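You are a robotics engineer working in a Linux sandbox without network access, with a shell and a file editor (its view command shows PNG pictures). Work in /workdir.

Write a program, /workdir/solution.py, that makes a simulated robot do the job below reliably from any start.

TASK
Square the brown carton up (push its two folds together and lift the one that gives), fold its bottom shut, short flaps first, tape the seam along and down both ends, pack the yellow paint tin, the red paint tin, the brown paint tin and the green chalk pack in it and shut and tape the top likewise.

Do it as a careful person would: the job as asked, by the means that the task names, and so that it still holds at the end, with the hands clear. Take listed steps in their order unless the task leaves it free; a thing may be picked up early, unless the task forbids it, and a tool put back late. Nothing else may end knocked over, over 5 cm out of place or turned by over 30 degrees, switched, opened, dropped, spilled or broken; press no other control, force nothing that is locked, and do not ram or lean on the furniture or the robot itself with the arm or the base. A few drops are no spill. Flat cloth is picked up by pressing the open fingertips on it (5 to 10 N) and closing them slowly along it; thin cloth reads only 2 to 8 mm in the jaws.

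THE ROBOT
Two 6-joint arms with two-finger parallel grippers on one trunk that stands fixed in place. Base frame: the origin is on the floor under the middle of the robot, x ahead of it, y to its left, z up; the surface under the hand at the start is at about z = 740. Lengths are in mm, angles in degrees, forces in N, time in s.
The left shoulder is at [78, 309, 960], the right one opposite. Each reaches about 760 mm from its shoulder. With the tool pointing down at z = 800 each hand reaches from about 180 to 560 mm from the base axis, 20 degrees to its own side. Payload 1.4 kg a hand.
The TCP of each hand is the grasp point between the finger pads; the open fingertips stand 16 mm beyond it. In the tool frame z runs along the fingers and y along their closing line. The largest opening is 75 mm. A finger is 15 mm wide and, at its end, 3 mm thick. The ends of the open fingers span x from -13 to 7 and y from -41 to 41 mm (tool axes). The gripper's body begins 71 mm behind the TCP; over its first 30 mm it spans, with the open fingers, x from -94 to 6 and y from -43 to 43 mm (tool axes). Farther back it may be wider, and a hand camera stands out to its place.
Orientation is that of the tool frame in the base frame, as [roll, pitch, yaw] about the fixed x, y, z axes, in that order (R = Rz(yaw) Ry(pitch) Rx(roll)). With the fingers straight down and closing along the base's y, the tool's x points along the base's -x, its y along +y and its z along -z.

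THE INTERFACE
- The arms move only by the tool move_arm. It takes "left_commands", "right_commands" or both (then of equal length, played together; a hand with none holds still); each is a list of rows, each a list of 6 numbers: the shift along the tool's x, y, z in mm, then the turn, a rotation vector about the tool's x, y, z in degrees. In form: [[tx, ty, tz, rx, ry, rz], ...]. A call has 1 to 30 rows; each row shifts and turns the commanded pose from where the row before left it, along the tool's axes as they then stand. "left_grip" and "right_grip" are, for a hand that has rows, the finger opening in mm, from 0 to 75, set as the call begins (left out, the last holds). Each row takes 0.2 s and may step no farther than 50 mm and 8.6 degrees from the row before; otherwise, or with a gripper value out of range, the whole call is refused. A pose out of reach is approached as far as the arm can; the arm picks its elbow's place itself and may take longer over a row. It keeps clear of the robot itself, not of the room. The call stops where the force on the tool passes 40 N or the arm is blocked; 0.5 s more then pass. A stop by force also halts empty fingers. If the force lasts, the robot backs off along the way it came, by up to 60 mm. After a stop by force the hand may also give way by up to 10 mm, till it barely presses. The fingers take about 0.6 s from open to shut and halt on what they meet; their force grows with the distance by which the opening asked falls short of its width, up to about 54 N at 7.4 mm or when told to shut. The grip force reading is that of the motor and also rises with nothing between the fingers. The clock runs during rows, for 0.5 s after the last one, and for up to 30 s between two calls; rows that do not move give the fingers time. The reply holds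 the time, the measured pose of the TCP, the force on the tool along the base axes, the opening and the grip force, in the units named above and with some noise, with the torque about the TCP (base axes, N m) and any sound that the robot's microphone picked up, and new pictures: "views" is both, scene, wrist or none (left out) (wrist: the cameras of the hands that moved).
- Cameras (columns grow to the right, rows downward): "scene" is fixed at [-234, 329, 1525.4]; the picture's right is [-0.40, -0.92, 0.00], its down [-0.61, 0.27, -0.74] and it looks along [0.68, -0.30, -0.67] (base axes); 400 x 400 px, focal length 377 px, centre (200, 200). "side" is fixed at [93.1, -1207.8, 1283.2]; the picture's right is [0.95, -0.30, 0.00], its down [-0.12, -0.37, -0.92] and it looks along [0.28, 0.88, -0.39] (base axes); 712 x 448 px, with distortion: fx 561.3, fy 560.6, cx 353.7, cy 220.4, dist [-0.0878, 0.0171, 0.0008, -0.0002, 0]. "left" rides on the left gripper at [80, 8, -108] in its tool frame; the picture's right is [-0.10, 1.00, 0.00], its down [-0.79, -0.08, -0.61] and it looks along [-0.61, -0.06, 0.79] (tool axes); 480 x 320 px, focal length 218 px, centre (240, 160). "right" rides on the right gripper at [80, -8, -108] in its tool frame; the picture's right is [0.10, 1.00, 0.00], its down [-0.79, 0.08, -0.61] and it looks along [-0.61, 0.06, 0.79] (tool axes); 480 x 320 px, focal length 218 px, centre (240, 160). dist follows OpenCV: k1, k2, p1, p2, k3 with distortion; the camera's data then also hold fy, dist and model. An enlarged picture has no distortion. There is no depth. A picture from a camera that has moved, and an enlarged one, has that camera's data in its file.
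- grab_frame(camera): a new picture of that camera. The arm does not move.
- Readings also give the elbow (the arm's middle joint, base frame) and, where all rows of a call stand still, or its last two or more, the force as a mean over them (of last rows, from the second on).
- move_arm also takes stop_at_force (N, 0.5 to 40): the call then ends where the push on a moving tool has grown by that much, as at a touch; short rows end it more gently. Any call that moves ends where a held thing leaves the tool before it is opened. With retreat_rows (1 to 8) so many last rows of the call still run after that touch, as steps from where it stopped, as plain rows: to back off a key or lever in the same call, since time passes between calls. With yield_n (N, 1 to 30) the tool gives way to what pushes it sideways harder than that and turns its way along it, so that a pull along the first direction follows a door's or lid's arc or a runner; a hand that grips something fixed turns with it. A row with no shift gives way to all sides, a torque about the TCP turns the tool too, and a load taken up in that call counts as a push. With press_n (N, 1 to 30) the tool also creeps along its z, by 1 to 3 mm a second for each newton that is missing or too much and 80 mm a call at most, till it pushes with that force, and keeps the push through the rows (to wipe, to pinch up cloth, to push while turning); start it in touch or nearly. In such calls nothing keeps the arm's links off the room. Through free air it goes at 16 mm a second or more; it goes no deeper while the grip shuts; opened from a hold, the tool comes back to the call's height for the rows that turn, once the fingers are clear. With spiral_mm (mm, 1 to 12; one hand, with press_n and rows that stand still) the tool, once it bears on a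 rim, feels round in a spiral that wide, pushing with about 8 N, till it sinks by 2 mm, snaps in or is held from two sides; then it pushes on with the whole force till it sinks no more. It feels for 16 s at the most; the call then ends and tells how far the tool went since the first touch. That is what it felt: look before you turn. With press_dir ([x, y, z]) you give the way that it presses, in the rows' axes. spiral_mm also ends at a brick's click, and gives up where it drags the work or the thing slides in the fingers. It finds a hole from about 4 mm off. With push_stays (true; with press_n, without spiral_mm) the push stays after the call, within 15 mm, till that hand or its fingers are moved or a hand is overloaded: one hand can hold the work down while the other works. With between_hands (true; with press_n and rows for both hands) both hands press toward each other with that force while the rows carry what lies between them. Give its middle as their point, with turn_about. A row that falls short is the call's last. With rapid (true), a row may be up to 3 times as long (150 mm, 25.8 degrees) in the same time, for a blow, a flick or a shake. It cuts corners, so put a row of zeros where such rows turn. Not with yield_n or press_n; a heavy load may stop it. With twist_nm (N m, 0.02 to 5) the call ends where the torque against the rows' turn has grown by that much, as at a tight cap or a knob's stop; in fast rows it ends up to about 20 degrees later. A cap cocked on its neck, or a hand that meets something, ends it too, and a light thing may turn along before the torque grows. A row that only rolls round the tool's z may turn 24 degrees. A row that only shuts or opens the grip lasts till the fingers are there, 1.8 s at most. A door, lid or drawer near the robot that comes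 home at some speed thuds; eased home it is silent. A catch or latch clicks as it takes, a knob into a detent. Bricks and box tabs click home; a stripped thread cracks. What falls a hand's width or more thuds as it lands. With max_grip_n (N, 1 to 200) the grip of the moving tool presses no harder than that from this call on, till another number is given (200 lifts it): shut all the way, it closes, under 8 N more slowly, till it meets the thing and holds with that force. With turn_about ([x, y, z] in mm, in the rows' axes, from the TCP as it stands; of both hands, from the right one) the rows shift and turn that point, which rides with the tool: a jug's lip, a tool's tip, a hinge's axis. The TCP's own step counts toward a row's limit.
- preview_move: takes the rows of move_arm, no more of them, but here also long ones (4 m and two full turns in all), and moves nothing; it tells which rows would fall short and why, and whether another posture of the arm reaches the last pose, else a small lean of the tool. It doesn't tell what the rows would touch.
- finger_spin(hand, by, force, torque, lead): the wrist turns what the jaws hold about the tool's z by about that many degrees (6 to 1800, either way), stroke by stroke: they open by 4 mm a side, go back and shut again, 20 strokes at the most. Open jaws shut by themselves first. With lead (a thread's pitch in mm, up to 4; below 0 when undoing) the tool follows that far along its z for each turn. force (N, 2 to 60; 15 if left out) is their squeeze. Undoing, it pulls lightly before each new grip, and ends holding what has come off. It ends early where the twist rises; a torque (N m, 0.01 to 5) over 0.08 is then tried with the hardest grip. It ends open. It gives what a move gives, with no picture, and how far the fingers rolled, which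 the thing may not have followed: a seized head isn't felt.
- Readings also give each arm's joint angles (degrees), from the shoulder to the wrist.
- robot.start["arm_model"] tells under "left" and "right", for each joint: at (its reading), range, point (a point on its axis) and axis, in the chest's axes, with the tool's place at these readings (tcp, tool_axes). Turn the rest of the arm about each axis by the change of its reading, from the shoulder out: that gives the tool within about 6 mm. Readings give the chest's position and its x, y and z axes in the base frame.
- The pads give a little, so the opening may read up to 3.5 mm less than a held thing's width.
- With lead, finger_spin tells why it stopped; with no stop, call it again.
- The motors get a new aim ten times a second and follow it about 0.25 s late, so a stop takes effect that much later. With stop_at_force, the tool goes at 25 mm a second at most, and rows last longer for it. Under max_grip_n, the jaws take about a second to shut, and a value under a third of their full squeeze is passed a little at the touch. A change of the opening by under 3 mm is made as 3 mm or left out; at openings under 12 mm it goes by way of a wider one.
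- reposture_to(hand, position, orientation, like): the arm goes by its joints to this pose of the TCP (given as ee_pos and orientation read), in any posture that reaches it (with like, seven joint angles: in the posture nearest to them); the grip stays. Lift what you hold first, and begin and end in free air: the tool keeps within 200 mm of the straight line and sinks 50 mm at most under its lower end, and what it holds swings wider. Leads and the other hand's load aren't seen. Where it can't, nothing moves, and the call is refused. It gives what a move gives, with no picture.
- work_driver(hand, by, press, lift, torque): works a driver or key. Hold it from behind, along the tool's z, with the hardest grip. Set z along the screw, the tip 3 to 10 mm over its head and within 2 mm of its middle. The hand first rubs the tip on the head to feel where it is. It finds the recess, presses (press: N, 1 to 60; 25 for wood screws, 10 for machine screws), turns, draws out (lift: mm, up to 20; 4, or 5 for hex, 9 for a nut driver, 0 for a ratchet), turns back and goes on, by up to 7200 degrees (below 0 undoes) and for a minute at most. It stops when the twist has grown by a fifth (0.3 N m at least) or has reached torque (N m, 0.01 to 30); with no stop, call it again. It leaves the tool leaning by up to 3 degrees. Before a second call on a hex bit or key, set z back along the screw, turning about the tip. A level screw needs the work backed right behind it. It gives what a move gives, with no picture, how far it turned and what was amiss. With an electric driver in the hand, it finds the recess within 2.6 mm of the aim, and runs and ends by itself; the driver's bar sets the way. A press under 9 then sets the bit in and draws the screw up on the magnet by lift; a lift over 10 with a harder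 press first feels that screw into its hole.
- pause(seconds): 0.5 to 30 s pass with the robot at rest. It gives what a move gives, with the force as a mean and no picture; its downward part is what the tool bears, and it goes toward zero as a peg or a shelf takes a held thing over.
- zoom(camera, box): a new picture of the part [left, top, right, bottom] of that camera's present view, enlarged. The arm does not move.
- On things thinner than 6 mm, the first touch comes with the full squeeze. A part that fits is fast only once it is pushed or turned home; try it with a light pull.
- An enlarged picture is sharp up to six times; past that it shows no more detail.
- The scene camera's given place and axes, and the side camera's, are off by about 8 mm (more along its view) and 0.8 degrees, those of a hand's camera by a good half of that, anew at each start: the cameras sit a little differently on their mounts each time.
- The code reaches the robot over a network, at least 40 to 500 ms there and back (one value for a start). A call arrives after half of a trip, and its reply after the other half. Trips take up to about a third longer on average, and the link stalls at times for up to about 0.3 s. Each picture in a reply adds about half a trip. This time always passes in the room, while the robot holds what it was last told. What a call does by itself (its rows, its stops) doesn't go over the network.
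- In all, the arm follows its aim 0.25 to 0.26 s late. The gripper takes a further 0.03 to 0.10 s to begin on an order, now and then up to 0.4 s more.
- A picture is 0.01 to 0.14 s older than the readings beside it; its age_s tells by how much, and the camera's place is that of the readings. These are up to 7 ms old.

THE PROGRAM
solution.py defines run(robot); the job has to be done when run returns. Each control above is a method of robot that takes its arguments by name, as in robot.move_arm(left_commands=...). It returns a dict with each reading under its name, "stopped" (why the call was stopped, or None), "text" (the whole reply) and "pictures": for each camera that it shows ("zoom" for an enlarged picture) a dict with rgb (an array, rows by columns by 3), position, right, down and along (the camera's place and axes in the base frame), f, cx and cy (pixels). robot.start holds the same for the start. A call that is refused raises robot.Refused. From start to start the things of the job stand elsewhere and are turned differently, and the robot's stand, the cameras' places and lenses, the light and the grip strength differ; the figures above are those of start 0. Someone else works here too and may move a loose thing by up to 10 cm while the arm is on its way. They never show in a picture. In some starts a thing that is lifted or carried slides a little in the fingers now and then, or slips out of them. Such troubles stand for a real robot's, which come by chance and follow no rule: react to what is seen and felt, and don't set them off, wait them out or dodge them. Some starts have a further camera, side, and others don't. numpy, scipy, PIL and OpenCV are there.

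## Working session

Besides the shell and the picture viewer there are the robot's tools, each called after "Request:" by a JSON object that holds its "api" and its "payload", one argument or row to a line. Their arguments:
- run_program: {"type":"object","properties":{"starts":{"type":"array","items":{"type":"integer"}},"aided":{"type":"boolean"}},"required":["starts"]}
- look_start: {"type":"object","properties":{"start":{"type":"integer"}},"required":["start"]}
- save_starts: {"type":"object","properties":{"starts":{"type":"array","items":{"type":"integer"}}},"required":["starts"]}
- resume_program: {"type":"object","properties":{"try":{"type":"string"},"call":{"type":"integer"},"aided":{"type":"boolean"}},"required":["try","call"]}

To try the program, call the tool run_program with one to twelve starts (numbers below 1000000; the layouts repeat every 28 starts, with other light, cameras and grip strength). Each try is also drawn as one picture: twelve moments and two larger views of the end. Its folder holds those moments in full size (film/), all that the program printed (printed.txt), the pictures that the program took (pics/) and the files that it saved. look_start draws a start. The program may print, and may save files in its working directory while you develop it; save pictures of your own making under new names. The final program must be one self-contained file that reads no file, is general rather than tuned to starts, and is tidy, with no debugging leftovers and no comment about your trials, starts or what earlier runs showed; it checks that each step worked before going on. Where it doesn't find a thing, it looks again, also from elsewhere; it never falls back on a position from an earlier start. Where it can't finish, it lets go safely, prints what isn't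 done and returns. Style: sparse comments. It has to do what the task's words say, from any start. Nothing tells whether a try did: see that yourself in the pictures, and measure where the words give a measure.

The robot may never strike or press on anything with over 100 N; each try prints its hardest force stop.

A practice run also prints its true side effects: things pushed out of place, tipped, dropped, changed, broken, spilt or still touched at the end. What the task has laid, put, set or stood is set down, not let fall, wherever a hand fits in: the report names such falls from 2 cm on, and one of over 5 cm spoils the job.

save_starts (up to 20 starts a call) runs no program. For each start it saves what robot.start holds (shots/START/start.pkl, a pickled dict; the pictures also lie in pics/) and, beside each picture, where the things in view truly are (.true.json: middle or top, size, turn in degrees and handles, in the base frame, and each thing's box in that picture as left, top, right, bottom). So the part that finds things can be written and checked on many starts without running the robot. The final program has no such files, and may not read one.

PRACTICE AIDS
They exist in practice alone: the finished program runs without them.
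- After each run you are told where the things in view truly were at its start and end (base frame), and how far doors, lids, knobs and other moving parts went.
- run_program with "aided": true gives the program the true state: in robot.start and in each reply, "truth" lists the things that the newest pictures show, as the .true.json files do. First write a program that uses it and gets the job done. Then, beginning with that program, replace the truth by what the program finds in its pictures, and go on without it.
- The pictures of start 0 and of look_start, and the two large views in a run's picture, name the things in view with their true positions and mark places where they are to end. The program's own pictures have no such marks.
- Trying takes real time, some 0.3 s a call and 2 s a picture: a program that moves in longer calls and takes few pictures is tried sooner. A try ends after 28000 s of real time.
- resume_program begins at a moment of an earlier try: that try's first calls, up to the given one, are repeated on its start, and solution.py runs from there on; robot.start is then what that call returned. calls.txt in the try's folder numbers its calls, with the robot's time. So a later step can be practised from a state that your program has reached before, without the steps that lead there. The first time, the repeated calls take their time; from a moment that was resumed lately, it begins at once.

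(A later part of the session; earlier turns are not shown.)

View /workdir/runs/113_start87/film.png

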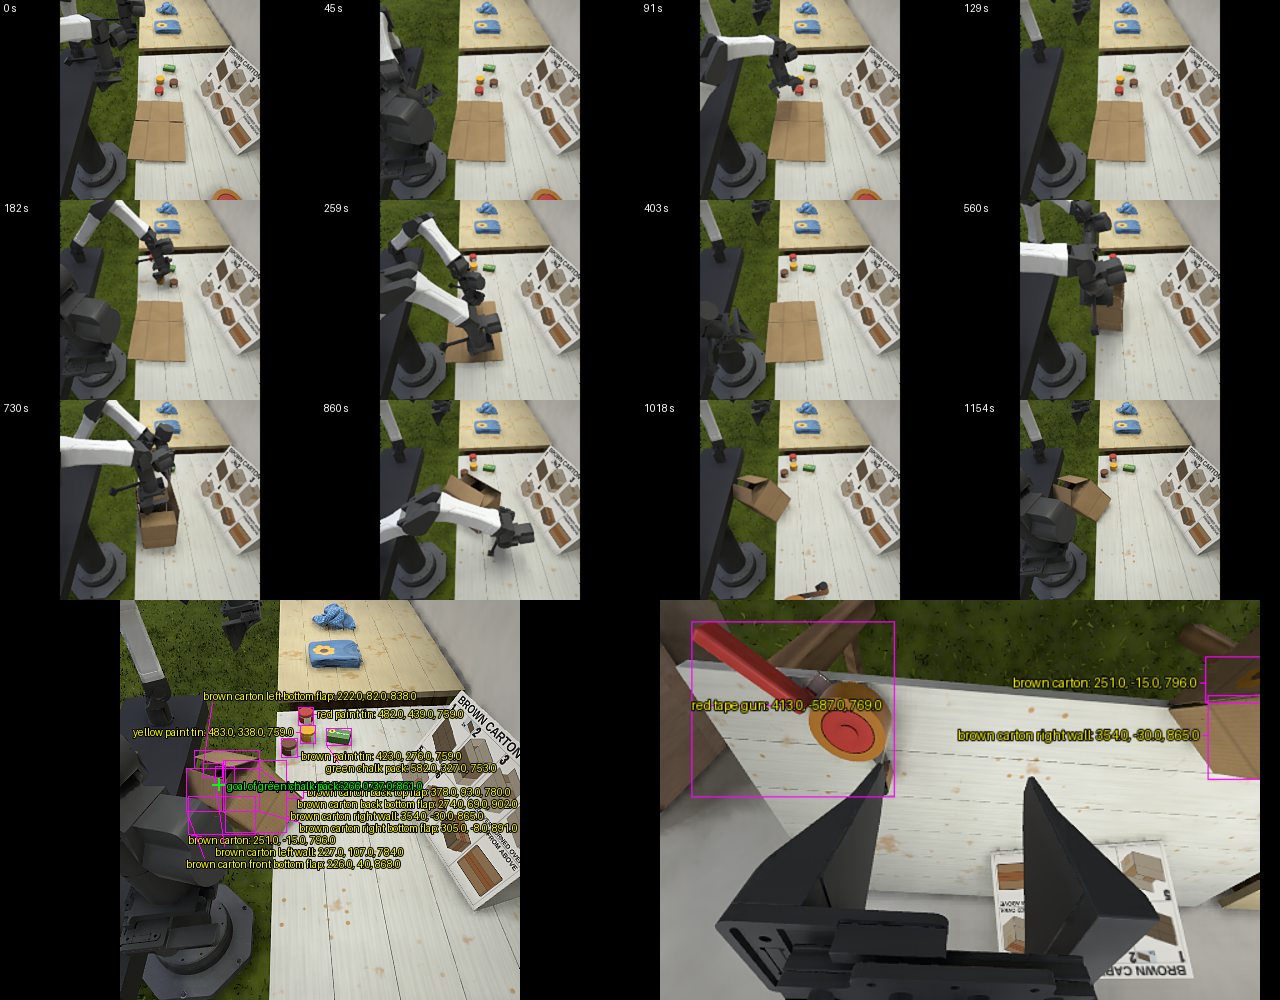

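```bash
cd /workdir; cat src/50_steps.py
```

```text
# ---------------------------------------------------------------- the job

# Where the carton best stands for each step (x, y, yaw), as far as the table and the things on it allow.
SQUARING_SPOT, SHORT_FLAPS_SPOT, LONG_FLAPS_SPOT = (440, -120, -90), (405, 0, -90), (480, -120, -85)
TAPING_SPOT, TURNING_SPOT, PACKING_SPOT = (460, -60, -28), (415, 0, -90), (400, 10, -42)


def sheared(lying, shear):
    """The lying carton opened to another angle over the wall that stays down."""
    return lying.at((*level(*lying.spot)(70 * (cos(shear) - cos(lying.shear)), 0, 0)[:2], lying.yaw), shear=shear)


class Roller:
    """Leads the tape gun's roller along the carton, learning where the surface is from how the arm gives."""

    def __init__(self, bench, rim):
        self.bench, self.rim, self.grip = bench, rim, bench.grips['right'][1]
        self.shift, self.pull, self.got, self.heard = np.zeros(3), 0.0, -TAPE_END, ''

    def pose(self, distance, lean, force, out=0):
        point, normal, run = track(distance)
        pose = rolling(self.rim, point + self.shift + normal * (out - force), lean, self.grip)
        return pose.pushing(self.rim.R @ (self.pull * run - force * normal), self.grip.inverse()(ROLLER))

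    def roll(self, distance, force, lean=None, left=None):
        """Returns how far the roller stays behind. Where it has sprung ahead, it is not led back over the tape."""
        distance = np.clip(self.got - 12, distance, TAPE_END)
        lean = gun_lean(distance) if lean is None else lean
        self.bench.move(left, self.pose(distance, lean, force), step=6, swing=3)
        self.heard += str(self.bench.reply.get('heard'))
        point = (self.rim.inverse() @ self.bench.right.pose @ self.grip.inverse())(ROLLER) - self.shift * (1, 0, 1)
        got = self.got = distance_on_track(point)
        on_track, normal, _ = track(got)
        above = (point - on_track) @ normal + force
        self.bench.report('roll', V(distance, lean, force), V(distance - got, above, point[1], self.pull), self.shift, self.bench.reply.get('heard', ''))  #DEV
        if not -80 < distance - got < 45 or abs(above) > 30:
            raise Trouble('the roller has left the carton')
        self.pull = np.clip(self.pull + 0.08 * (distance - got), -1, 4 if force > 3 else 1.2)
        self.shift = self.shift + normal * above * (force > 3) - V(0, 0.5 * point[1], 0)
        return distance - got

    def round_edge(self, *distances):
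        for distance in distances:
            behind = self.roll(distance, 1.5)
        for _ in range(6):
            if behind < 3:
                return
            self.shift += min(behind / 4, 5) * track(distances[-1])[1]
            behind = self.roll(distances[-1], 1.5)
        raise Trouble('the roller does not get round the edge')


class Job(Bench):
    def make_room(self):
        if 'unseen' in self.blocks:
            self.rest()
            self.survey()
        self.park_gun()
        self.clear_table()
        self.bring(self.squaring_room, SQUARING_SPOT)
        self.calibrate(self.glances(), self.carton.spot, 9)

    def park_gun(self):
        """Has the tape gun lie out of the way, turned so that it can be taken for taping."""
        def spot(x):
            return V(*place(V(*x[:2], 0), Rz(x[2]), TAPING.p).p[:2], x[2])

        def margins(spot):
            yield (self.on_table([spot])[0] - 30) / 3
            yield self.clearance(block_of('gun', spot), 'gun') / 2
            for grip in (TAPING, carrying('gun', 0, 25)):
                yield from self.reach('right', 'gun', spot, grip)

        x, margin = nearest(lambda x: margins(spot(x)), (340, -630, 50), (20, 30, 6), (7, 5, 3))
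        here = self.spots['gun'][:3]
        if np.hypot(*(here - spot(x))[:2]) > 70 or min(margins(here)) < min(2, margin - 3):
            self.shift_gun(spot(x))

    def return_gun(self):
        if self.gun_home:
            posture, grip = self.gun_home
            home = self.right.true(posture) @ grip.inverse()
            spot = V(*home.p[:2], atan(home.R[1, 0], home.R[0, 0]))
            self.shift_gun(spot)
            if np.hypot(*self.spots['gun'][:2] - spot[:2]) > 20 or abs(wrap(self.spots['gun'][2] - spot[2])) > 12:
                raise Trouble('the tape gun is not at its place')

    def squaring_room(self, carton):
        flat = sheared(carton, FLAT)
        yield self.room(left=(backing(flat, 0), SHUT), right=(at_fold(flat, 'right', 255, 0), SHUT))
        yield self.room(left=(backing(flat, 100), SHUT), right=(raising(flat, (100, 6), 100), SHUT))
        yield self.room(left=(at_fold(flat, 'left', -114, 70), SHUT), right=(at_fold(flat, 'right', 255, 70), SHUT)) + 3
        yield self.room(left=(at_fold(flat, 'left', -150, 50, lean=48), SHUT)) + 6
        yield self.room(right=(raising(flat, (100, 6), 157), SHUT))
        yield self.room(left=(standing_up(sheared(flat, 100), flat.spot, 0) @ Pose((0, 0, -55)), OPEN)) + 6

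    def square(self):
        if self.carton.shear < 55:
            self.push_folds(self.bring(self.squaring_room, SQUARING_SPOT))
            if self.look().shear < 55:
                raise Trouble('the carton does not stay open')

    def push_folds(self, carton):
        flat, first = sheared(carton, FLAT), carton.shear
        hinge = self.feel_for_fold(flat, first)

        def push(angles, share=1):
            """Returns how much farther apart the fingertips are than the folds should be."""
            self.move([backing(flat, a, share) for a in angles], [raising(flat, hinge, a, share) for a in angles], step=12)
            span = np.linalg.norm(self.left.pose(TIP) - self.right.pose(EDGE))
            self.report('span', angles[-1], span - np.hypot(193 + 140 * cos(angles[-1]), 140 * sin(angles[-1])))  #DEV
            return span - np.hypot(193 + 140 * cos(angles[-1]), 140 * sin(angles[-1]))

        self.expected = [sheared(flat, shear) for shear in (85, 50, 25)]
        if abs(push([first], 0.3)) > 16:
            raise Trouble('the fingers are not on the folds')
        way = np.linspace(first, first + 36, 10)
        if push(way) > 10:
            push(way[::-1])
            raise Trouble('the fold does not give')
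        push(np.arange(way[-1] + 4, 106, 4))
        self.move([at_fold(flat, 'left', -130, 10, lean=50), at_fold(flat, 'left', -150, 50, lean=48)])
        self.rest('left')
        self.move(right=[raising(flat, hinge, a) for a in range(109, 158, 4)], step=12)
        self.move(right=[raising(flat, hinge, a, max(0, (a - 100) / 57), max(0, 100 - a)) for a in range(150, 74, -5)])
        self.move(right=raising(flat, hinge, 75, 0, 65).moved(0, 0, 20))

    def feel_for_fold(self, flat, angle):
        """Sets the fingertips on the folds, the right one level with the crease: pushed above or below it, nothing gives."""
        def swung(z, by):
            return self.right.true(self.right.joints(at_fold(flat, 'right', 82 + 140 * cos(angle), z)) - (by, 0, 0, 0, 0, 0))

        self.travel('left', at_fold(flat, 'left', -114, 70), 0)
        self.travel('right', at_fold(flat, 'right', 255, 70), 0)
        self.move(at_fold(flat, 'left', -113, 12), at_fold(flat, 'right', 254, 12), step=15)
        self.settle(*SIDE, within=2)
        self.move(at_fold(flat, 'left', -108, 2, 0, 8), at_fold(flat, 'right', 254, 0, 0, 4), step=5)
        z = crease = self.right.pose(EDGE)[2] - TABLE + 3 + 140 * sin(angle)
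        for _ in range(8):
            self.move(right=[swung(z - 5, 5)] + [swung(z, by) for by in range(5, -1, -1)], step=7)
            miss = self.right.pose(EDGE)[2] - TABLE - crease
            self.report('fold', z, miss)  #DEV
            if abs(miss) < 1.4:
                return 82, z - 140 * sin(angle)
            self.move(right=swung(z, 5), step=10)
            z -= 0.6 * miss
        raise Trouble('the fingertip does not meet the crease')

    def short_flaps_room(self, carton):
        for side in SIDE:
            for angle, out in ((0, 55), (90, 0), (130, 0), (165, 0)):
                yield self.room(**{side: (on_short_flap(carton.rim, side, angle, out), SHUT),
                                   OTHER[side]: (steadying(carton, OTHER[side]), SHUT)})
            yield self.room(**{side: (steadying(carton, side) @ Pose((0, 0, -65)), OPEN)})

    def standing_room(self, carton):
        for share in (1, 0.7):
            yield self.room(left=(standing_up(self.carton, carton.spot, share), SHUT))
        yield from self.short_flaps_room(carton)

    def stand_up(self):
        if self.carton.roll == 0:
            return
        lying = replace(self.carton, upper=STRAIGHT, lower=STRAIGHT)
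        spot, _ = self.station(self.standing_room, SHORT_FLAPS_SPOT, roll=0)
        grip = pinch(lying, 1, -50, -45, -28)
        self.travel('left', grip.moved(0, 0, -22) @ Pose((0, 0, -55)), 70)
        self.move(left=grip.moved(0, 0, -22), step=12)
        self.move(left=[grip.moved(0, 0, -12)] * 4, left_grip=0)
        self.check_pinch('left')
        standing = lying.at(spot, roll=0)
        self.expected = [standing]
        self.move(left=[standing_up(lying, spot, share) for share in np.linspace(0, 1, 19)[1:]])
        self.move(left=[pinch(standing, 1, -50, -45, bend) for bend in (-7, 0)], step=8, swing=3)
        self.let_flap_go('left', 40, 60)
        if self.look().roll != 0:
            raise Trouble('the carton does not stand up')

    def fold(self, flap, angle, crease, room, spot):
        """Creases a flap so that it stays at about this angle."""
        if self.carton.upper[flap] < angle / 2:
            carton = self.bring(room, spot)
            self.expected = [replace(carton, upper=carton.upper[:flap] + (angle,) + carton.upper[flap + 1:])]
            crease(carton)
            if self.look().upper[flap] < angle / 2:
                raise Trouble('the flap does not stay folded')

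    def fold_short_flaps(self):
        for side in ('right', 'left'):
            self.fold(2 + SIDE[side], 74, partial(self.crease_short_flap, side), self.short_flaps_room, SHORT_FLAPS_SPOT)

    def crease_short_flap(self, side, carton):
        """Bends a short flap deep into the carton, so that it stays about level, while the other hand holds on."""
        s, arm, holder = -SIDE[side], self.arms[side], self.arms[OTHER[side]]
        self.pinch_flap(holder.side, steadying(carton, holder.side), 65, 60)
        held, first = holder.aim, holder.pose.p
        rim = square = carton.rim @ Pose(-s * V(70 * cos(carton.shear), 70 * sin(carton.shear) - 70, 0))
        self.travel(side, on_short_flap(rim, side, 0, 30 + max(0, 82 * cos(carton.shear))), 60)
        self.settle(side)
        angles, force = [-14, -14, -14], 2
        for _ in range(20):
            aim = min(angles[-1] + (14 if angles[-1] < 40 else 20), 168)
            normal = rim.R @ V(s * cos(aim), 0, sin(aim))
            self.move(**{side: on_short_flap(rim, side, aim, 0, force), side + '_grip': 60 * (max(angles) < 45),
                         holder.side: held.pushing(force * normal * (1, 1, 0), np.zeros(3))}, step=12)
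            rim = square.moved((holder.pose.p - first) * (1, 1, 0))
            lag = arm.pose(PAD) - arm.aim(PAD)
            point = rim.inverse()(arm.pose(PAD) - normal * (3.5 + 10 * abs(normal @ arm.aim.R[:, 0])))
            angles.append(wrap(atan(100 - s * point[0], point[2] + 3.5) - 90) + 90)
            force = np.clip(force + 0.2 * lag @ normal, 0, 12)
            self.probe(aim, angles[-1], force)  #DEV
            if angles[-1] > 152 or force > 11 and angles[-1] - angles[-3] < 3:
                break
        self.report('short', side, V(*angles[3:]), force)  #DEV
        way = [on_short_flap(rim, side, a) for a in (150, 135, 120, 100, 85) if a < angles[-1] or a == 85]
        self.move(**{side: way + [way[-1].moved(0, 0, 90)], holder.side: held}, step=15)
        self.let_flap_go(holder.side, 40, 70)
        if angles[-1] > 60:
            self.expected = [replace(self.expected[0], x=rim.p[0], y=rim.p[1], shear=np.clip(carton.shear, 87, 93))]

    def long_flaps_room(self, carton):
        for s in (1, -1):
            keeper = on_both_short_flaps(carton, s, -4), OPEN
            yield self.room(left=(bending(carton, s, 0) @ Pose((0, 0, -50)), SHUT), right=(on_both_short_flaps(carton, s, 90), OPEN))
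            yield self.room(left=(bending(carton, s, 40), SHUT), right=keeper)
            yield self.room(left=(bending(carton, s, 82), SHUT))

    def fold_long_flaps(self):
        for s in (1, -1):
            self.fold(1 + s, 40, partial(self.crease_long_flap, s), self.long_flaps_room, LONG_FLAPS_SPOT)

    def crease_long_flap(self, s, carton):
        """Rolls a long flap down over the short ones, which the right hand keeps down till it covers them."""
        covered = 44 if s > 0 else 32
        self.travel('right', on_both_short_flaps(carton, s, 85), 75)
        self.move(right=on_both_short_flaps(carton, s, 60), step=15)
        self.settle('right')
        self.move(right=[on_both_short_flaps(carton, s, 20), on_both_short_flaps(carton, s, -4, 4)], step=6)
        self.pinch_flap('left', pinch(carton, s, -86, -83), 50, 45)
        self.move(left=[bending(carton, s, a) for a in np.linspace(0, covered, 7)[1:]], step=10, swing=4)
        self.move(right=[on_both_short_flaps(carton, s, z) for z in (20, 90)], step=15)
        self.move(left=[bending(carton, s, a) for a in np.linspace(covered, 82, 7)[1:]], step=10, swing=4)
        self.check_pinch('left')
        self.note_carton(self.expected[0])
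        self.move(left=[bending(carton, s, a) for a in (70, 60, 50)] + [pinch(carton, s, -86, -83, 42)], step=10, swing=4)
        self.let_flap_go('left', 20, 50)

    def taping_room(self, carton):
        gun = np.vstack([hand_balls(20), balls_of('gun', TAPING)])
        first, second = (on_both_long_flaps(carton, 3), hand_balls(45)), (beside_seam(carton, 4), SHUT)
        for distance, left in ((-TAPE_END, first), (-110, first), (-35, first), (82, second), (125, second), (TAPE_END, second)):
            point, normal, _ = track(distance)
            out = 25 * (abs(distance) == TAPE_END)
            yield self.room('gun', left=left, right=(rolling(carton.rim, point + out * normal, gun_lean(distance)), gun))
        yield self.room('gun', left=second, right=(rolling(carton.rim, point + out * normal, 28), gun))
        yield self.room(left=(on_both_long_flaps(carton, 80), OPEN))

    def tape(self):
        self.park_gun()
        carton = self.bring(self.taping_room, TAPING_SPOT)
        self.pick('right', 'gun', lambda: TAPING)
        self.run_tape(carton)
        self.rest('left')
        self.put('right', self.spots['gun'])
        carton = self.look()
        views = self.views + self.view('right', carton.rim(103, 0, -25), carton.yaw + 135, 200, 45)
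        self.rest()
        shown = list(tape_shown(views, carton.rim))
        self.report('tape', shown, carton, views=views)  #DEV
        if min(carton.upper) < 80 or any(share < 0.7 for share in shown if share is not None):
            raise Trouble('the tape does not lie along the seam and down both ends')

    def run_tape(self, carton):
        roller = Roller(self, carton.rim)
        self.travel('right', roller.pose(-TAPE_END, 0, 0, 29))
        self.settle('right')
        roller.grip = find_grip(self.snap('right'), roller.grip, (3, 1, 1, 10))
        self.grips['right'] = 'gun', roller.grip
        self.travel('left', on_both_long_flaps(carton, 80), 75)
        self.settle('left')
        presses = [(42, 3, 75), (25, 9, 60), (12, 11, 45)] if min(carton.upper) < 80 else [(12, 0, 45)]
        for z, force, opening in presses + [(3, 12, 45)]:
            self.move(left=on_both_long_flaps(carton, z, force), left_grip=opening, step=5)
        self.move(right=roller.pose(-TAPE_END, 0, 0, 4), step=5)
        self.settle('right')
        roller.roll(-TAPE_END, 7)
        roller.pull = 0.8
        for distance in (10, 20, 30, 38):
            roller.roll(distance - TAPE_END, 7)
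        if 'rip' not in roller.heard:
            raise Trouble('the tape does not take hold')
        roller.round_edge(-130, -120, -110, -100, -88)
        for distance in (-88, -76, -63, -50, -35):
            roller.roll(distance, 7)
        away = on_both_long_flaps(carton, 20)
        self.move(left=[on_both_long_flaps(carton, 4), away, away.moved(carton.rim.R @ V(-100, 60, 50))])
        self.expected = [replace(carton, upper=CLOSED)]
        self.blocks['carton'] = self.expected[0].block
        self.travel('left', Pose((330, 330, 1000), hand(-30, 30)), 0)
        for distance in (-20, -5, 10, 25, 40, 55, 70, 82):
            roller.roll(distance, 7)
        self.travel('left', beside_seam(carton, 35))
        self.settle('left')
        self.move(left=[beside_seam(carton, 8), beside_seam(carton, 4, 18)], step=8)
        roller.roll(90, 7)
        roller.round_edge(95, 105, 115, 125, 137)
        roller.shift[2] = 0
        for distance in (137, 146, 155, 164, TAPE_END):
            roller.roll(distance, 6, left=beside_seam(carton, 4, 18, 4))
        for lean in range(52, 27, -6):
            roller.roll(TAPE_END, 5, lean)
            if 'snap' in str(self.reply.get('heard')):
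                break
        roller.pull = 0
        self.move(beside_seam(carton, 4, 18), roller.pose(TAPE_END, lean, 0, 20), step=5)
        self.move([beside_seam(carton, 4), beside_seam(carton, 35)], roller.pose(TAPE_END, lean, 0, 25).moved(0, 0, 70), step=10)

    def tipping(self, carton, spot):
        """The hold and the frames that tip the carton away from the robot by a quarter turn."""
        way = between(carton, carton.at(spot, roll=carton.roll + 90), 7)
        hold = (54, 118, (-28, -12)) if carton.roll == 0 else (54, 30, (-22, -28))
        return hold, way, [carton.frame] + [c.frame.moved(0, 0, 15) for c in way] + [way[-1].frame]

    def turning_room(self, carton):
        for roll in range(int(carton.roll), 91, 90):
            hold, way, frames = self.tipping(replace(carton, roll=roll), carton.spot)
            for carton_, frame, out in zip(way[::3], frames[::4], (25, 0, 25)):
                yield self.footing(carton_) + 3
                for side in SIDE:
                    pose = astride(frame, side, *hold, out=out)
                    yield self.room(**{side: (pose, SHUT)})

    def turn_over(self):
        while self.carton.roll < 180:
            carton = self.bring(self.turning_room, TURNING_SPOT)
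            hold, way, frames = self.tipping(carton, self.station(self.turning_room, TURNING_SPOT)[0])
            self.expected = way[-1:]
            self.carry(frames, dict.fromkeys(SIDE, hold), 103.5, 10)
            if self.look().roll == carton.roll:
                raise Trouble('the carton does not turn over')
        self.note_carton(replace(self.carton, roll=0, upper=STRAIGHT, lower=CLOSED, shear=180 - self.carton.shear))

    def packing_room(self, carton):
        for name in GOODS:
            for inset, z in ((16, 225), (0, 150), (0, 35)):
                yield self.room(left=(in_slot(carton, name, inset, z), OPEN))

    def pack(self, name):
        if name not in self.blocks:
            if self.shows_inside(name):
                return self.rest()
            self.locate(name)
        self.set_in(name)
        if not self.shows_inside(name):
            raise Trouble(f'the {GOODS[name]} is not in the carton')
        self.look()

    def set_in(self, name):
        def choose():
            grip, margin = self.packing_grip(name, self.spots[name])
            return grip if margin > 2 else None

        carton = self.bring(self.packing_room, PACKING_SPOT)
        if not self.pick('left', name, choose):
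            self.park(name)
            if not self.pick('left', name, choose):
                raise Trouble(f'the {GOODS[name]} can not be taken for packing')
        floor = SIZES[name][2] + 5
        self.travel('left', in_slot(carton, name, 16, 225))
        self.move(left=[in_slot(carton, name, *at) for at in ((16, 185), (0, 150), (0, floor + 50))], step=15)
        self.settle('left')
        self.move(left=[in_slot(carton, name, 0, floor + z) for z in (16, 0)], step=6)
        self.report('packed', name, self.left.pose.p - self.left.aim.p, self.left.width)  #DEV
        self.empty('left')
        self.grip('left', self.left.width + 10)
        self.move(left=[in_slot(carton, name, *at) for at in ((0, 140), (11, 205))], step=20)

    def shows_inside(self, name):
        """Looks into the carton from above each slot in turn, till a thing's colour shows there."""
        spots = level(*self.carton.spot)(slab(range(-80, 81, 5), range(-50, 51, 5), [SIZES[name][2] + 7]))
        for slot in sorted(SLOTS, key=lambda other: other != name):
            self.travel('left', in_slot(self.carton, slot, 16, 225), 75, rest=2)
            views = [self.snap('left')]
            shown = colour_at(views, name, spots[:, None] + drum(9, [0], 60))[0].mean(1).max()
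            self.report('inside', name, self.carton, shown, views=views)  #DEV
            if shown > (0.65 if name == 'brown' else 0.3):
                return True
        return False

    def do(self, step):
        """Runs a step; after a mishap, lets go, looks and runs it again from where things stand."""
        for left in (3, 2, 1, 0):
            try:
                if left < 3 and self.carton:
                    self.look()
                return step()
            except Exception:
                self.report('TROUBLE', repr(sys.exc_info()[1]))  #DEV
                with suppress(Exception):
                    self.let_go()
                if not left:
                    raise

    def steps(self):
        return [('make room', self.make_room), ('square the carton up', self.square), ('stand it on its top', self.stand_up),
                ("fold the bottom's short flaps", self.fold_short_flaps), ("fold the bottom's long flaps", self.fold_long_flaps),
                ('tape the bottom', self.tape), ('turn the carton over', self.turn_over),
                *[(f'pack the {GOODS[name]}', partial(self.pack, name)) for name in GOODS],
                ("fold the top's short flaps", self.fold_short_flaps), ("fold the top's long flaps", self.fold_long_flaps),
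                ('tape the top', self.tape), ('put the tape gun back', self.return_gun)]
```

```bash
cd /workdir; awk '$1>=425 && $1<=476' runs/113_start87/trace.txt | cut -c1-260
```

```text
425 r tip [ 300.8 -399.7 1023.3] err [-1.9  0.3 -0.9] rot [-0.3  0.1 -0. ] F [0. 0. 0.] [0.6 0.8 0.1] w 74.9
427 r tip [ 383.4 -646.8  820.7] err [-3.  -3.3  1.1] rot [-0.5  0.  -0.3] F [0. 0. 0.] [-2.   4.3 -0.1] w 74.9
429 r tip [ 392.9 -634.7  784.9] err [0.1 1.2 0.9] rot [-0.2 -0.   0.2] F [0. 0. 0.] [-0.3 -0.7  1.7] w 74.9
431 r tip [ 397.6 -629.3  769. ] err [-1.   0.1  1.4] rot [-0.3 -0.1 -0.1] F [0. 0. 0.] [-4.4  4.   1.9] w 74.9
432 r tip [ 397.5 -628.5  766. ] err [-1.1  0.8 -1.6] rot [ 0.2  0.3 -0. ] F [0. 0. 0.] [-6.7  8.   0.8] w 74.9
433 r tip [ 400.4 -630.   769.9] err [ 1.8 -0.6  2.3] rot [-0.1  0.   0.2] F [0. 0. 0.] [-1.4  1.6 -1.2] w 74.9
434 r tip [ 397.9 -629.9  766.5] err [-0.7 -0.5 -1.1] rot [ 0.  -0.1 -0.2] F [0. 0. 0.] [1.3 1.4 0.4] w 74.9
435 r tip [ 399.1 -628.4  768.5] err [0.5 1.  0.9] rot [0.2 0.1 0.1] F [0. 0. 0.] [-5.8  7.9  0.6] w 74.9
436 r tip [ 398.5 -631.5  767.1] err [-0.1 -2.1 -0.5] rot [-0.3 -0.3 -0.2] F [0. 0. 0.] [ 0.9 -0.6  0.9] w 74.9
437 r tip [ 402.  -627.5  755.7] err [ 0.8 -0.7  1.6] rot [-0.3 -0.3  0.1] F [0. 0. 0.] [ 0.1 -0.5  2.7] w 74.9
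438 r tip [ 401.8 -626.8  753. ] err [ 0.7  0.1 -1. ] rot [-0.1 -0.1  0. ] F [0. 0. 0.] [-1.4  0.8  1.8] w 21.8
440 r tip [ 404.1 -621.2  797.6] err [ 2.9  5.6 -4.5] rot [ 1.3 -0.4  0.2] F [0. 0. 0.] [-0.8  0.8 -6.9] w 21.8
442 r tip [ 656.5 -125.9 1040.6] err [-1.9  4.  -4.6] rot [-0.1  0.3  0.8] F [0. 0. 0.] [ 1.1  0.3 -4.3] w 21.8
443 r tip [ 659.4 -135.  1044. ] err [ 1.  -5.1 -1.2] rot [-0.   0.2 -0.4] F [0. 0. 0.] [-5.4  0.4 -7.3] w 21.8
444 r tip [ 658.5 -131.4 1047.3] err [ 0.1 -1.5  2.1] rot [-0.1 -0.2 -0.4] F [0. 0. 0.] [ 7.6 -1.3 -3.3] w 21.8
445 r tip [ 657.3 -128.4 1046.7] err [-1.1  1.5  1.6] rot [-0.1 -0.   0.1] F [0. 0. 0.] [ 3.2 -0.5 -3.9] w 21.8
446 r tip [ 658.7 -131.4 1047.3] err [ 0.3 -1.4  2.2] rot [-0.1 -0.1 -0.2] F [0. 0. 0.] [-6.1  0.4 -7.2] w 21.8
447 r tip [ 658.5 -128.1 1047.8] err [0.1 1.8 2.7] rot [ 0.3 -0.4  0. ] F [0. 0. 0.] [ 1.6 -0.9 -2.8] w 21.8
449 l tip [425.9 -25.2 991.4] err [-3.2  1.3 -4. ] rot [ 0.4  0.5 -0.3] F [0. 0. 0.] [-3.1  4.7 -1.8] w 74.9
450 l tip [431.8 -25.  996.2] err [2.7 1.5 0.8] rot [-0.2 -0.3  0.2] F [0. 0. 0.] [-2.8  1.2 -1.9] w 74.9
451 l tip [430.5 -27.4 996.7] err [ 1.3 -0.9  1.3] rot [-0.2 -0.3  0.1] F [0. 0. 0.] [-0.5  2.9 -0.9] w 74.9
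452 l tip [428.  -26.9 995.7] err [-1.2 -0.3  0.4] rot [ 0.2  0.1 -0. ] F [0. 0. 0.] [ 0.5  1.  -0.3] w 74.9
453 l tip [429.5 -26.  995.8] err [0.4 0.5 0.5] rot [-0.1  0.1 -0. ] F [0. 0. 0.] [-0.1 -2.2  0.2] w 74.9
454 l tip [428.8 -27.4 995.6] err [-0.4 -0.8  0.3] rot [ 0.1 -0.2 -0.1] F [0. 0. 0.] [-0.2  1.3  0.7] w 74.9
455 l tip [422.4 -23.5 949.9] err [-6.8  3.  -7.5] rot [ 1.3  1.2 -0.3] F [ 0.  0. -3.] [ 0.5 -1.3  6.1] w 74.9
456 l tip [422.4 -21.7 928.9] err [ -6.8   4.8 -11.4] rot [ 1.8  1.6 -0.2] F [ 0.  0. -9.] [-3.   3.7  7.9] w 59.5
457 l tip [420.8 -22.3 916.9] err [ -8.4   4.2 -10.5] rot [ 1.8  1.7 -0.3] F [  0.   0. -11.] [-0.1  0.6 12.4] w 44.8
458 l tip [420.4 -22.7 912.1] err [-8.8  3.8 -6.2] rot [ 1.7  1.5 -0.4] F [  0.   0. -12.] [-2.2  2.3 15.4] w 44.8
459 r tip [ 630.6 -127.1  999.6] err [ -4.   -8.2 -44.3] rot [-2.1  4.  -0.8] F [0. 0. 0.] [-9.4 -1.8 -6.4] w 21.8
460 r tip [ 630.7 -126.7  988. ] err [ -3.9  -7.7 -55.9] rot [-2.4  4.9 -0.5] F [0. 0. 0.] [-6.2 -2.1 -4.7] w 21.8
461 r tip [ 631.2 -126.7  984.6] err [ -3.4  -7.7 -59.4] rot [-2.3  5.1 -0.6] F [0. 0. 0.] [ 2.4 -3.  -2. ] w 21.8
462 r tip [ 631.9 -125.5  981.6] err [ -2.7  -6.5 -62.3] rot [-2.4  5.2 -0.5] F [0. 0. 0.] [ 1.3 -2.9 -2.4] w 21.8
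463 r tip [ 632.5 -124.8  981.8] err [ -2.1  -5.8 -62.2] rot [-2.5  5.2 -0.5] F [0. 0. 0.] [-8.7 -3.5 -6.9] w 21.8
464 r tip [ 632.5 -124.5  983.4] err [ -2.   -5.5 -60.6] rot [-2.6  5.1 -0.4] F [0. 0. 0.] [-4.9 -3.3 -6.5] w 21.8
465 r tip [ 625.8 -110.9 1027.8] err [  1.    2.9 -16.2] rot [-0.6  2.1 -0.5] F [-6.2  3.3 -0. ] [ -4.2  -5.8 -10.6] w 21.8
466 r tip [ 623.2 -107.8 1037.2] err [  3.    2.7 -16.7] rot [-0.5  1.4 -0.2] F [-6.2  3.3  0.8] [ 7.3 -6.1 -9.1] w 21.8
467 r tip [ 622.3 -107.6 1037. ] err [  3.9   2.7 -27. ] rot [-0.6  1.6 -0.2] F [-6.2  3.3  2.1] [11.6 -4.5 -3.9] w 21.8
468 r tip [ 618.9 -108.2 1035.7] err [  1.7   1.6 -38.2] rot [-1.   2.4 -0. ] F [-6.2  3.3  4. ] [17.2 -4.6  0.3] w 22.1
469 r tip [ 616.3 -109.  1025.5] err [  2.1  -3.1 -56.5] rot [-1.8  3.5  0.3] F [-6.2  3.3  4. ] [17.3 -6.5  0.7] w 22.1
470 l tip [408.4 -20.2 915.6] err [-9.   1.2  3.4] rot [ 0.8  1.1 -0.9] F [0. 0. 0.] [-4.   5.   4.5] w 45.4
471 l tip [397.3 -10.6 923.8] err [-20.1  10.7  11.6] rot [ 1.9  2.7 -1.3] F [0. 0. 0.] [-2.3  1.8  3.7] w 57.6
472 l tip [392.9 -11.1 968.8] err [-2.2 -1.6 -4.4] rot [ 0.2  0.3 -0.4] F [0. 0. 0.] [ 0.4  1.1 -3.1] w 57.3
473 l tip [ 302.8  402.4 1021.8] err [ 0.   2.4 -2.4] rot [0.2 0.1 0.3] F [0. 0. 0.] [ 1.2 -1.  -1.1] w 74.9
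475 r tip [ 403.5 -626.6  804.9] err [-1.1  0.4  2.4] rot [ 0.2 -0.6  0.2] F [0. 0. 0.] [-3.   5.9 -2.5] w 21.8
476 r tip [ 403.2 -628.9  770. ] err [-1.5 -2.   5.6] rot [-0.2 -0.8  0. ] F [0. 0. 0.] [ 0.3  1.  -1.4] w 21.8
```

```bash
cd /workdir; cat src/00_head.py src/10_base.py
```

```text
"""Squares a flat carton up, shuts and tapes its bottom, packs it, and shuts and tapes its top.

All is found in the pictures of the two hand cameras, after the arms have been calibrated on the flat carton.
Lengths are in mm, angles in degrees, forces in N.
"""
from contextlib import suppress
from dataclasses import dataclass, replace
from functools import lru_cache, partial
from itertools import product

import cv2
import numpy as np
from scipy.spatial.transform import Rotation

TABLE = 740.0
SIDE = {'left': 1, 'right': -1}
OTHER = {'left': 'right', 'right': 'left'}
LIMITS = np.array([[-148, 173], [-88, 118], [37, 175], [-88, 88], [2, 178], [-118, 118]], float)
STIFFNESS = np.array([80, 80, 80, 10.5, 10.5, 10])
DOWN = np.diag([-1.0, 1.0, -1.0])
TIP = np.array([0.0, 0.0, 16.0])
PAD = np.array([-3.0, 0.0, 16.0])
EDGE = np.array([0.0, 3.0, 16.0])
UP = np.array([0.0, 0.0, 1.0])
STEP_PRICE = 0.6


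class Trouble(Exception):
    pass


def V(*a):
    return np.array(a, float)


def unit(v):
    return v / np.linalg.norm(v, axis=-1, keepdims=True)


def sin(a):
    return np.sin(np.radians(a))


def cos(a):
    return np.cos(np.radians(a))


def atan(y, x):
    return np.degrees(np.arctan2(y, x))


def wrap(a, period=360):
    return (a + period / 2) % period - period / 2


def Rx(a):
    return np.array([[1, 0, 0], [0, cos(a), -sin(a)], [0, sin(a), cos(a)]])


def Ry(a):
    return np.array([[cos(a), 0, sin(a)], [0, 1, 0], [-sin(a), 0, cos(a)]])


def Rz(a):
    return np.array([[cos(a), -sin(a), 0], [sin(a), cos(a), 0], [0, 0, 1]])


def turn(vector):
    return cv2.Rodrigues(np.radians(np.array(vector, float)))[0]


def rotvec(R):
    return Rotation.from_matrix(R).as_rotvec(degrees=True)


class Pose:
    """A frame, with the force (N) and moment (N m) that a hand is to exert there."""

    def __init__(self, p, R=np.eye(3), wrench=np.zeros(6)):
        self.p, self.R, self.wrench = np.array(p, float), R, wrench

    def __matmul__(self, other):
        return Pose(self.p + self.R @ other.p, self.R @ other.R)

    def __call__(self, *point):
        return np.asarray(point[0] if len(point) == 1 else point, float) @ self.R.T + self.p

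    def inverse(self):
        return Pose(-self.R.T @ self.p, self.R.T)

    def moved(self, *by):
        return Pose(self.p + (by[0] if len(by) == 1 else V(*by)), self.R, self.wrench)

    def pushing(self, force, at=TIP):
        force = np.asarray(force, float)
        return Pose(self.p, self.R, self.wrench + np.r_[force, np.cross(self.R @ at / 1000, force)])

    def twisting(self, moment):
        return Pose(self.p, self.R, self.wrench + np.r_[0, 0, 0, moment])

    def toward(self, other, t):
        return Pose(self.p + t * (other.p - self.p), turn(t * rotvec(other.R @ self.R.T)) @ self.R,
                    self.wrench + t * (other.wrench - self.wrench))


def rows_between(a, b, step, swing):
    """A change of force counts as a way too, since the soft arm covers it as long as it touches nothing."""
    force = np.linalg.norm((b.wrench - a.wrench)[:3])
    way, angle = np.linalg.norm(b.p - a.p) + 3 * force, np.linalg.norm(rotvec(b.R @ a.R.T))
    return int(np.ceil(max(way / step, angle / swing, force / 3, 1)))


def place(point, R, at=TIP):
    return Pose(point - R @ np.asarray(at, float), R)


def level(x, y, yaw=0, z=TABLE):
    return Pose((x, y, z), Rz(yaw))


def hand(heading, tilt):
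    """Fingers down, then swung forward by tilt toward the heading."""
    return Rz(heading) @ Ry(-tilt) @ DOWN


def best_of(options, margins):
    """The option whose smallest margin is the greatest, and that margin."""
    best, most = None, -np.inf
    for option in options:
        low = np.inf
        for margin in margins(option):
            low = min(low, margin)
            if low <= most:
                break
        else:
            best, most = option, low
    return best, most


def nearest(margins, centre, steps, counts, enough=10):
    """Like best_of, on a grid round the centre, where each step from it has its price."""
    def priced(k):
        price = STEP_PRICE * np.linalg.norm(k)
        yield enough - price
        yield from (margin - price for margin in margins(np.add(centre, np.multiply(k, steps))))

    k, margin = best_of(sorted(product(*(range(-n, n + 1) for n in counts)), key=np.linalg.norm), priced)
    return np.add(centre, np.multiply(k, steps)), margin + STEP_PRICE * np.linalg.norm(k)


# ---------------------------------------------------------------- arms

def chain(side, q):
    s = SIDE[side]
    base = V(60, 300 * s, 960)
    R = Rz(-s * q[0])
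    points, axes = [base, base + 20 * R[:, 0]], [-s * UP] + [R[:, 1]] * 3
    for angle, link in zip(q[1:4], ((0, 0, 264), (-60, 0, 245), (0, 0, 74))):
        R = R @ Ry(angle)
        points.append(points[-1] + R @ link)
    axes.append(-s * R[:, 0])
    R = R @ Rx(-s * (q[4] - 90)) @ Rz(-s * q[5])
    points.append(points[-1])
    axes.append(-s * R[:, 2])
    return Pose(points[-1] + R @ (44, 0, 166.3), R), np.array(points), np.array(axes)


def fk(side, q):
    return chain(side, q)[0]


def ik(side, pose):
    s = SIDE[side]
    wrist = pose(-44, 0, -166.3) - V(60, 300 * s, 960)
    bearing = atan(wrist[1], wrist[0])
    M = Rz(-bearing) @ pose.R
    yaw = -np.degrees(np.arcsin(np.clip(M[1, 2], -1, 1)))
    pitch = wrap(atan(M[0, 2], M[2, 2]) - 120) + 120
    N = Rx(-yaw) @ Ry(-pitch) @ M
    x, y = np.hypot(*wrist[:2]) - 20 - 74 * sin(pitch), wrist[2] - 74 * cos(pitch)
    upper, fore = 264, np.hypot(60, 245)
    c = (x * x + y * y - upper ** 2 - fore ** 2) / (2 * upper * fore)
    bend = np.degrees(np.arccos(np.clip(c, -1, 1)))
    shoulder = atan(x, y) - atan(fore * sin(bend), upper + fore * cos(bend))
    elbow = bend + 13.76 - 200 * max(0, c - 1)
    return V(-s * bearing, shoulder, elbow, pitch - shoulder - elbow, 90 - s * yaw, -s * atan(N[1, 0], N[0, 0]))


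def torques(side, q, wrench):
    tool, points, axes = chain(side, q)
    return (axes * (np.cross((tool.p - points) / 1000, wrench[:3]) + wrench[3:])).sum(1)


def sag(q):
    """How far the links give under the arm's own weight."""
    upper, fore, hand = sin(np.cumsum(q[1:4]) - (0, 14, 0)) * (8.0, 4.6, 1.45)
    return V(0, 0.05 * (upper + fore + hand), 0.05 * (fore + hand), 0.13 * hand, 0, 0)


def slack(q):
    return float(np.minimum(q - LIMITS[:, 0], LIMITS[:, 1] - q).min())


FINGER = np.array([[0, 2, 11, 6], [-2, 3, -2, 8], [-7, 5, -18, 12], [-10, 8, -36, 16], [-45, 4, -46, 14],
                   [-72, 4, -54, 12], [-90, 4, -58, 8], [-4, 17, -57, 12]], float)
PALM = np.array([[x, y, -76, 20] for x in (-14, -44, -74) for y in (-23, 23)] +
                [[-44, 0, z, 32] for z in (-110, -140, -170)] +
                [[x, 0, -120, 8] for x in (0, 20, 40, 60)] + [[87, 0, -114, 20]], float)


def hand_balls(width):
    finger = FINGER + (0, width / 2, 0, 0)
    return np.vstack([finger, finger * (1, -1, 1, 1), PALM])


ARM_RADII = (32, 32, 25, 42, 45, 50, 55, 60, 48, 46, 46)
SHUT, OPEN, NOTHING = hand_balls(0), hand_balls(75), np.zeros((0, 4))
LATTICE = V(*product(np.linspace(-1, 1, 7), np.linspace(-1, 1, 7), (-1, 0, 1)))


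class Block:
    def __init__(self, pose, *half):
        self.pose, self.half = pose, V(*half)

    def gap(self, balls):
        d = np.abs((balls[:, :3] - self.pose.p) @ self.pose.R) - self.half
        return (np.linalg.norm(np.maximum(d, 0), axis=1) + np.minimum(d.max(1), 0) - balls[:, 3]).min()

    @property
    def balls(self):
        return np.c_[self.pose(LATTICE * self.half), np.zeros(len(LATTICE))]


def height(balls):
    return (balls[:, 2] - balls[:, 3]).min() - TABLE


def gap_between(a, b):
    return (np.linalg.norm(a[:, None, :3] - b[None, :, :3], axis=2) - a[:, None, 3] - b[None, :, 3]).min()


def find_way(start, goal, gap, room=25):
    """Joint postures from start to goal that keep clear, by two random trees grown toward each other."""
    ends = [(q, min(gap(q) - 3, room)) for q in (start, goal)]

    def free(a, b):
        n = int(np.abs(b - a).max() / 2.5) + 1
        for k in np.random.default_rng(n).permutation(n):
            q = a + (b - a) * (k + 1) / n
            if gap(q) < min([room] + [g + max(0, np.abs(q - e).max() - 8) for e, g in ends]):
                return False
        return True

    if free(start, goal):
        return [goal]
    rng = np.random.default_rng(0)
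    trees = [[[start]], [[goal]]]
    for i in range(1500):
        own, other = trees[i % 2], trees[1 - i % 2]
        aim = np.clip(start + (goal - start) * rng.random() + rng.normal(0, 15 + i / 20, 6), *(LIMITS + (4, -4)).T)
        near = min(own, key=lambda way: np.linalg.norm(way[-1] - aim))
        q = near[-1] + (aim - near[-1]) * min(1, 35 / np.linalg.norm(aim - near[-1]))
        if not free(near[-1], q):
            continue
        own.append(near + [q])
        link = min(other, key=lambda way: np.linalg.norm(way[-1] - q))
        if free(q, link[-1]):
            rest = (own[-1] + link[::-1])[::1 - 2 * (i % 2)]
            way = [start]
            while len(rest) > 1:
                rest = rest[next(k for k in range(len(rest) - 1, 0, -1) if k == 1 or free(rest[0], rest[k])):]
                way.append(rest[0])
            return way[1:]
    raise Trouble('no clear way for the arm')


class Arm:
    def __init__(self, side, reply):
        self.side = side
        self.offset, self.base = np.zeros(6), np.zeros(3)
        self.friction = V(0.5, 0.55, 0.5, 0.3, 0.3, 0.3)
        self.load, self.held = None, NOTHING
        self.read(reply)
        self.reset()
        picture = reply['pictures'][side]
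        axes = Rotation.from_matrix(np.c_[picture['right'], picture['down'], picture['along']]).as_matrix()
        self.mount = self.told = self.reading.inverse() @ Pose(picture['position'], axes)

    def read(self, reply):
        h = self.side
        R = Rotation.from_euler('xyz', reply[h + '_orientation'], degrees=True).as_matrix()
        self.reading = Pose(reply[h + '_ee_pos'], R)
        self.q = ik(h, self.reading)
        self.force = np.array(reply.get(h + '_mean force', reply[h + '_contact_force']), float)
        self.width = reply[h + '_gripper_width']

    def reset(self):
        self.command, self.aim = self.reading, self.pose
        self.q_aim, self.heading, self.bias = self.q, np.zeros(6), np.zeros(6)

    def true(self, q):
        return fk(self.side, q + self.offset + sag(q)).moved(self.base)

    @property
    def pose(self):
        return self.true(self.q)

    def joints(self, pose):
        q = ik(self.side, pose.moved(-self.base)) - self.offset
        return q - sag(q)

    def balls(self, q, shape=None):
        """The hand and the arm as rows of centre and radius."""
        shape = np.vstack([hand_balls(self.width), self.held]) if shape is None else shape
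        tool, p, axes = chain(self.side, q + self.offset)
        out = SIDE[self.side] * axes[4]
        arm = [p[4] + 40 * out, p[4] + 68 * out, (p[3] + p[4]) / 2 + 55 * out]
        arm += [*np.linspace(p[3], p[2], 5), *np.linspace(p[2], p[1], 6)[1:4]]
        return np.c_[np.vstack([tool(shape[:, :3]), arm]) + self.base, np.r_[shape[:, 3], ARM_RADII]]

    def steer(self, pose):
        """The command that makes the soft joints rest at this pose under its wrench, their load and friction."""
        if self.load:
            pose = pose.pushing(self.load[0] * UP, self.load[1])
        q = self.joints(pose)
        self.worst = min(getattr(self, 'worst', (99,)), (slack(q), *q.round()))  #DEV
        if slack(q) < -15:
            raise Trouble('out of reach')
        q = np.clip(q, *LIMITS.T)
        self.heading = np.clip(self.heading + (q - self.q_aim) / 0.3, -1, 1)
        self.bias = self.bias * np.exp(-np.abs(q - self.q_aim).max() / 30)
        self.q_aim = q
        q = q + self.bias + self.heading * self.friction + np.degrees(torques(self.side, q, pose.wrench) / STIFFNESS)
        return fk(self.side, np.clip(q, *LIMITS.T))

    def trim(self):
        error = self.q_aim - self.q
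        wrong = np.abs(error) > 0.06
        self.heading = np.where(wrong & (self.heading * np.sign(error) < 0.6), 0.6 * np.sign(error), self.heading)
        self.bias = np.clip(self.bias + wrong * error, -2.5, 2.5)

    def row(self, command):
        step = self.command.inverse() @ command
        self.command = command
        return np.r_[step.p, rotvec(step.R)]


class Body:
    def __init__(self, robot):
        self.robot, self.reply = robot, robot.start
        self.arms = {h: Arm(h, robot.start) for h in SIDE}
        self.left, self.right = self.arms['left'], self.arms['right']
        self.blocks = {}

    def take(self, reply):
        self.reply = reply
        for arm in self.arms.values():
            arm.read(reply)
        return reply

    def move(self, left=None, right=None, step=30.0, swing=6.0, rest=0, **options):
        """Leads the hands through their poses in step."""
        ways = {h: list(w) if isinstance(w, (list, tuple)) else [w]
                for h, w in (('left', left), ('right', right)) if w is not None}
        for h in SIDE:
            if h + '_grip' in options:
                ways.setdefault(h, [self.arms[h].aim])
        commands = {h: [] for h in ways}
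        for i in range(max(map(len, ways.values()))):
            legs = {h: (self.arms[h].aim, w[min(i, len(w) - 1)]) for h, w in ways.items()}
            n = max(rows_between(a, b, step, swing) for a, b in legs.values())
            for h, (a, b) in legs.items():
                commands[h] += [self.arms[h].steer(a.toward(b, k / n)) for k in range(1, n + 1)]
                self.arms[h].aim = b
        self.send(commands, rest, **options)

    def gap(self, side, width=0, ignore=()):
        """How far a posture keeps from the table, the things and the robot itself."""
        arm, other = self.arms[side], self.arms[OTHER[side]]
        shape, others = np.vstack([hand_balls(max(arm.width, width)), arm.held]), other.balls(other.q)
        blocks = [block for name, block in self.blocks.items() if name not in ignore]

        def gap(q):
            own = arm.balls(q, shape)
            upper_arm = np.linspace((60, 300 * SIDE[side], 930, 42), (*own[-4, :3], 42), 7)
            return min([height(own), gap_between(own, others) - 22, gap_between(own[:len(shape)], upper_arm)] +
                       [block.gap(own) for block in blocks])
        return gap

    def room(self, *ignore, **hands):
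        """The least of the joints' slack (degrees) and half the gaps (mm) that these poses and hand shapes leave."""
        found, shapes = [], []
        for side, (pose, shape) in hands.items():
            q = self.arms[side].joints(pose)
            if slack(q) < -6:
                return slack(q)
            shapes.append(self.arms[side].balls(q, shape))
            found += [slack(q)] + [block.gap(shapes[-1]) / 2 for name, block in self.blocks.items()
                                   if name != 'carton' and name not in ignore]
        return min(found + [(gap_between(*shapes) - 5) / 1.5] if len(shapes) == 2 else found)

    def travel(self, side, pose, grip=None, ignore=(), **options):
        arm = self.arms[side]
        if slack(arm.joints(pose)) < -10:
            raise Trouble('out of reach')
        goal = np.clip(arm.joints(pose), *LIMITS.T)
        if grip is not None:
            options[side + '_grip'] = grip
        for _ in range(2):
            way = [arm.q_aim] + find_way(arm.q_aim, goal, self.gap(side, grip or 0, ignore))
            poses = []
            for a, b in zip(way, way[1:]):
                n = int(max(np.abs(b - a).max() / 7, np.linalg.norm(arm.true(b).p - arm.true(a).p) / 40)) + 1
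                poses += [arm.true(a + (b - a) * k / n) for k in range(1, n + 1)]
            self.move(**{side: poses}, step=48, swing=8.3, **options)
            if np.abs(arm.q - goal).max() < 4:
                return
            print('TRAVEL AGAIN', side, arm.q - goal)  #DEV
            arm.reset()
        raise Trouble('the arm does not get where it is sent')

    def settle(self, *hands, within=0.7):
        """Takes out what the joints fall short of their aim in free air."""
        for _ in range(5):
            arms = [a for a in map(self.arms.get, hands) if np.linalg.norm(a.pose.p - a.aim.p) > within]
            if not arms:
                break
            for arm in arms:
                arm.trim()
            self.move(**{arm.side: arm.aim for arm in arms})

    def grip(self, side, width):
        self.move(**{side: [self.arms[side].aim] * 4, side + '_grip': width})
        return self.arms[side].width

    def send(self, commands, rest=0, **options):
        rows = {h: [] for h in commands}
        for poses in zip(*commands.values()):
            starts = [self.arms[h].command for h in commands]
            n = max(rows_between(a, b, 49, 8.4) for a, b in zip(starts, poses))
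            for h, a, b in zip(commands, starts, poses):
                rows[h] += [self.arms[h].row(a.toward(b, k / n)).tolist() for k in range(1, n + 1)]
        for h in rows:
            rows[h] += [[0.0] * 6] * rest
        count = len(next(iter(rows.values())))
        for i in range(0, count, 30):
            reply = self.take(self.robot.move_arm(**{h + '_commands': r[i:i + 30] for h, r in rows.items()}, **options))
            short = [text for key, text in reply.items() if 'out of reach' in key]
            if short: print('SHORT', self.robot.n, short)  #DEV
            if reply['stopped'] or any('other arm' in text for text in short):
                print('STOP', reply['stopped'])  #DEV
                for h in rows:
                    self.arms[h].reset()
                raise Trouble(f'the arm was stopped ({reply["stopped"] or "by the other arm"})')
```

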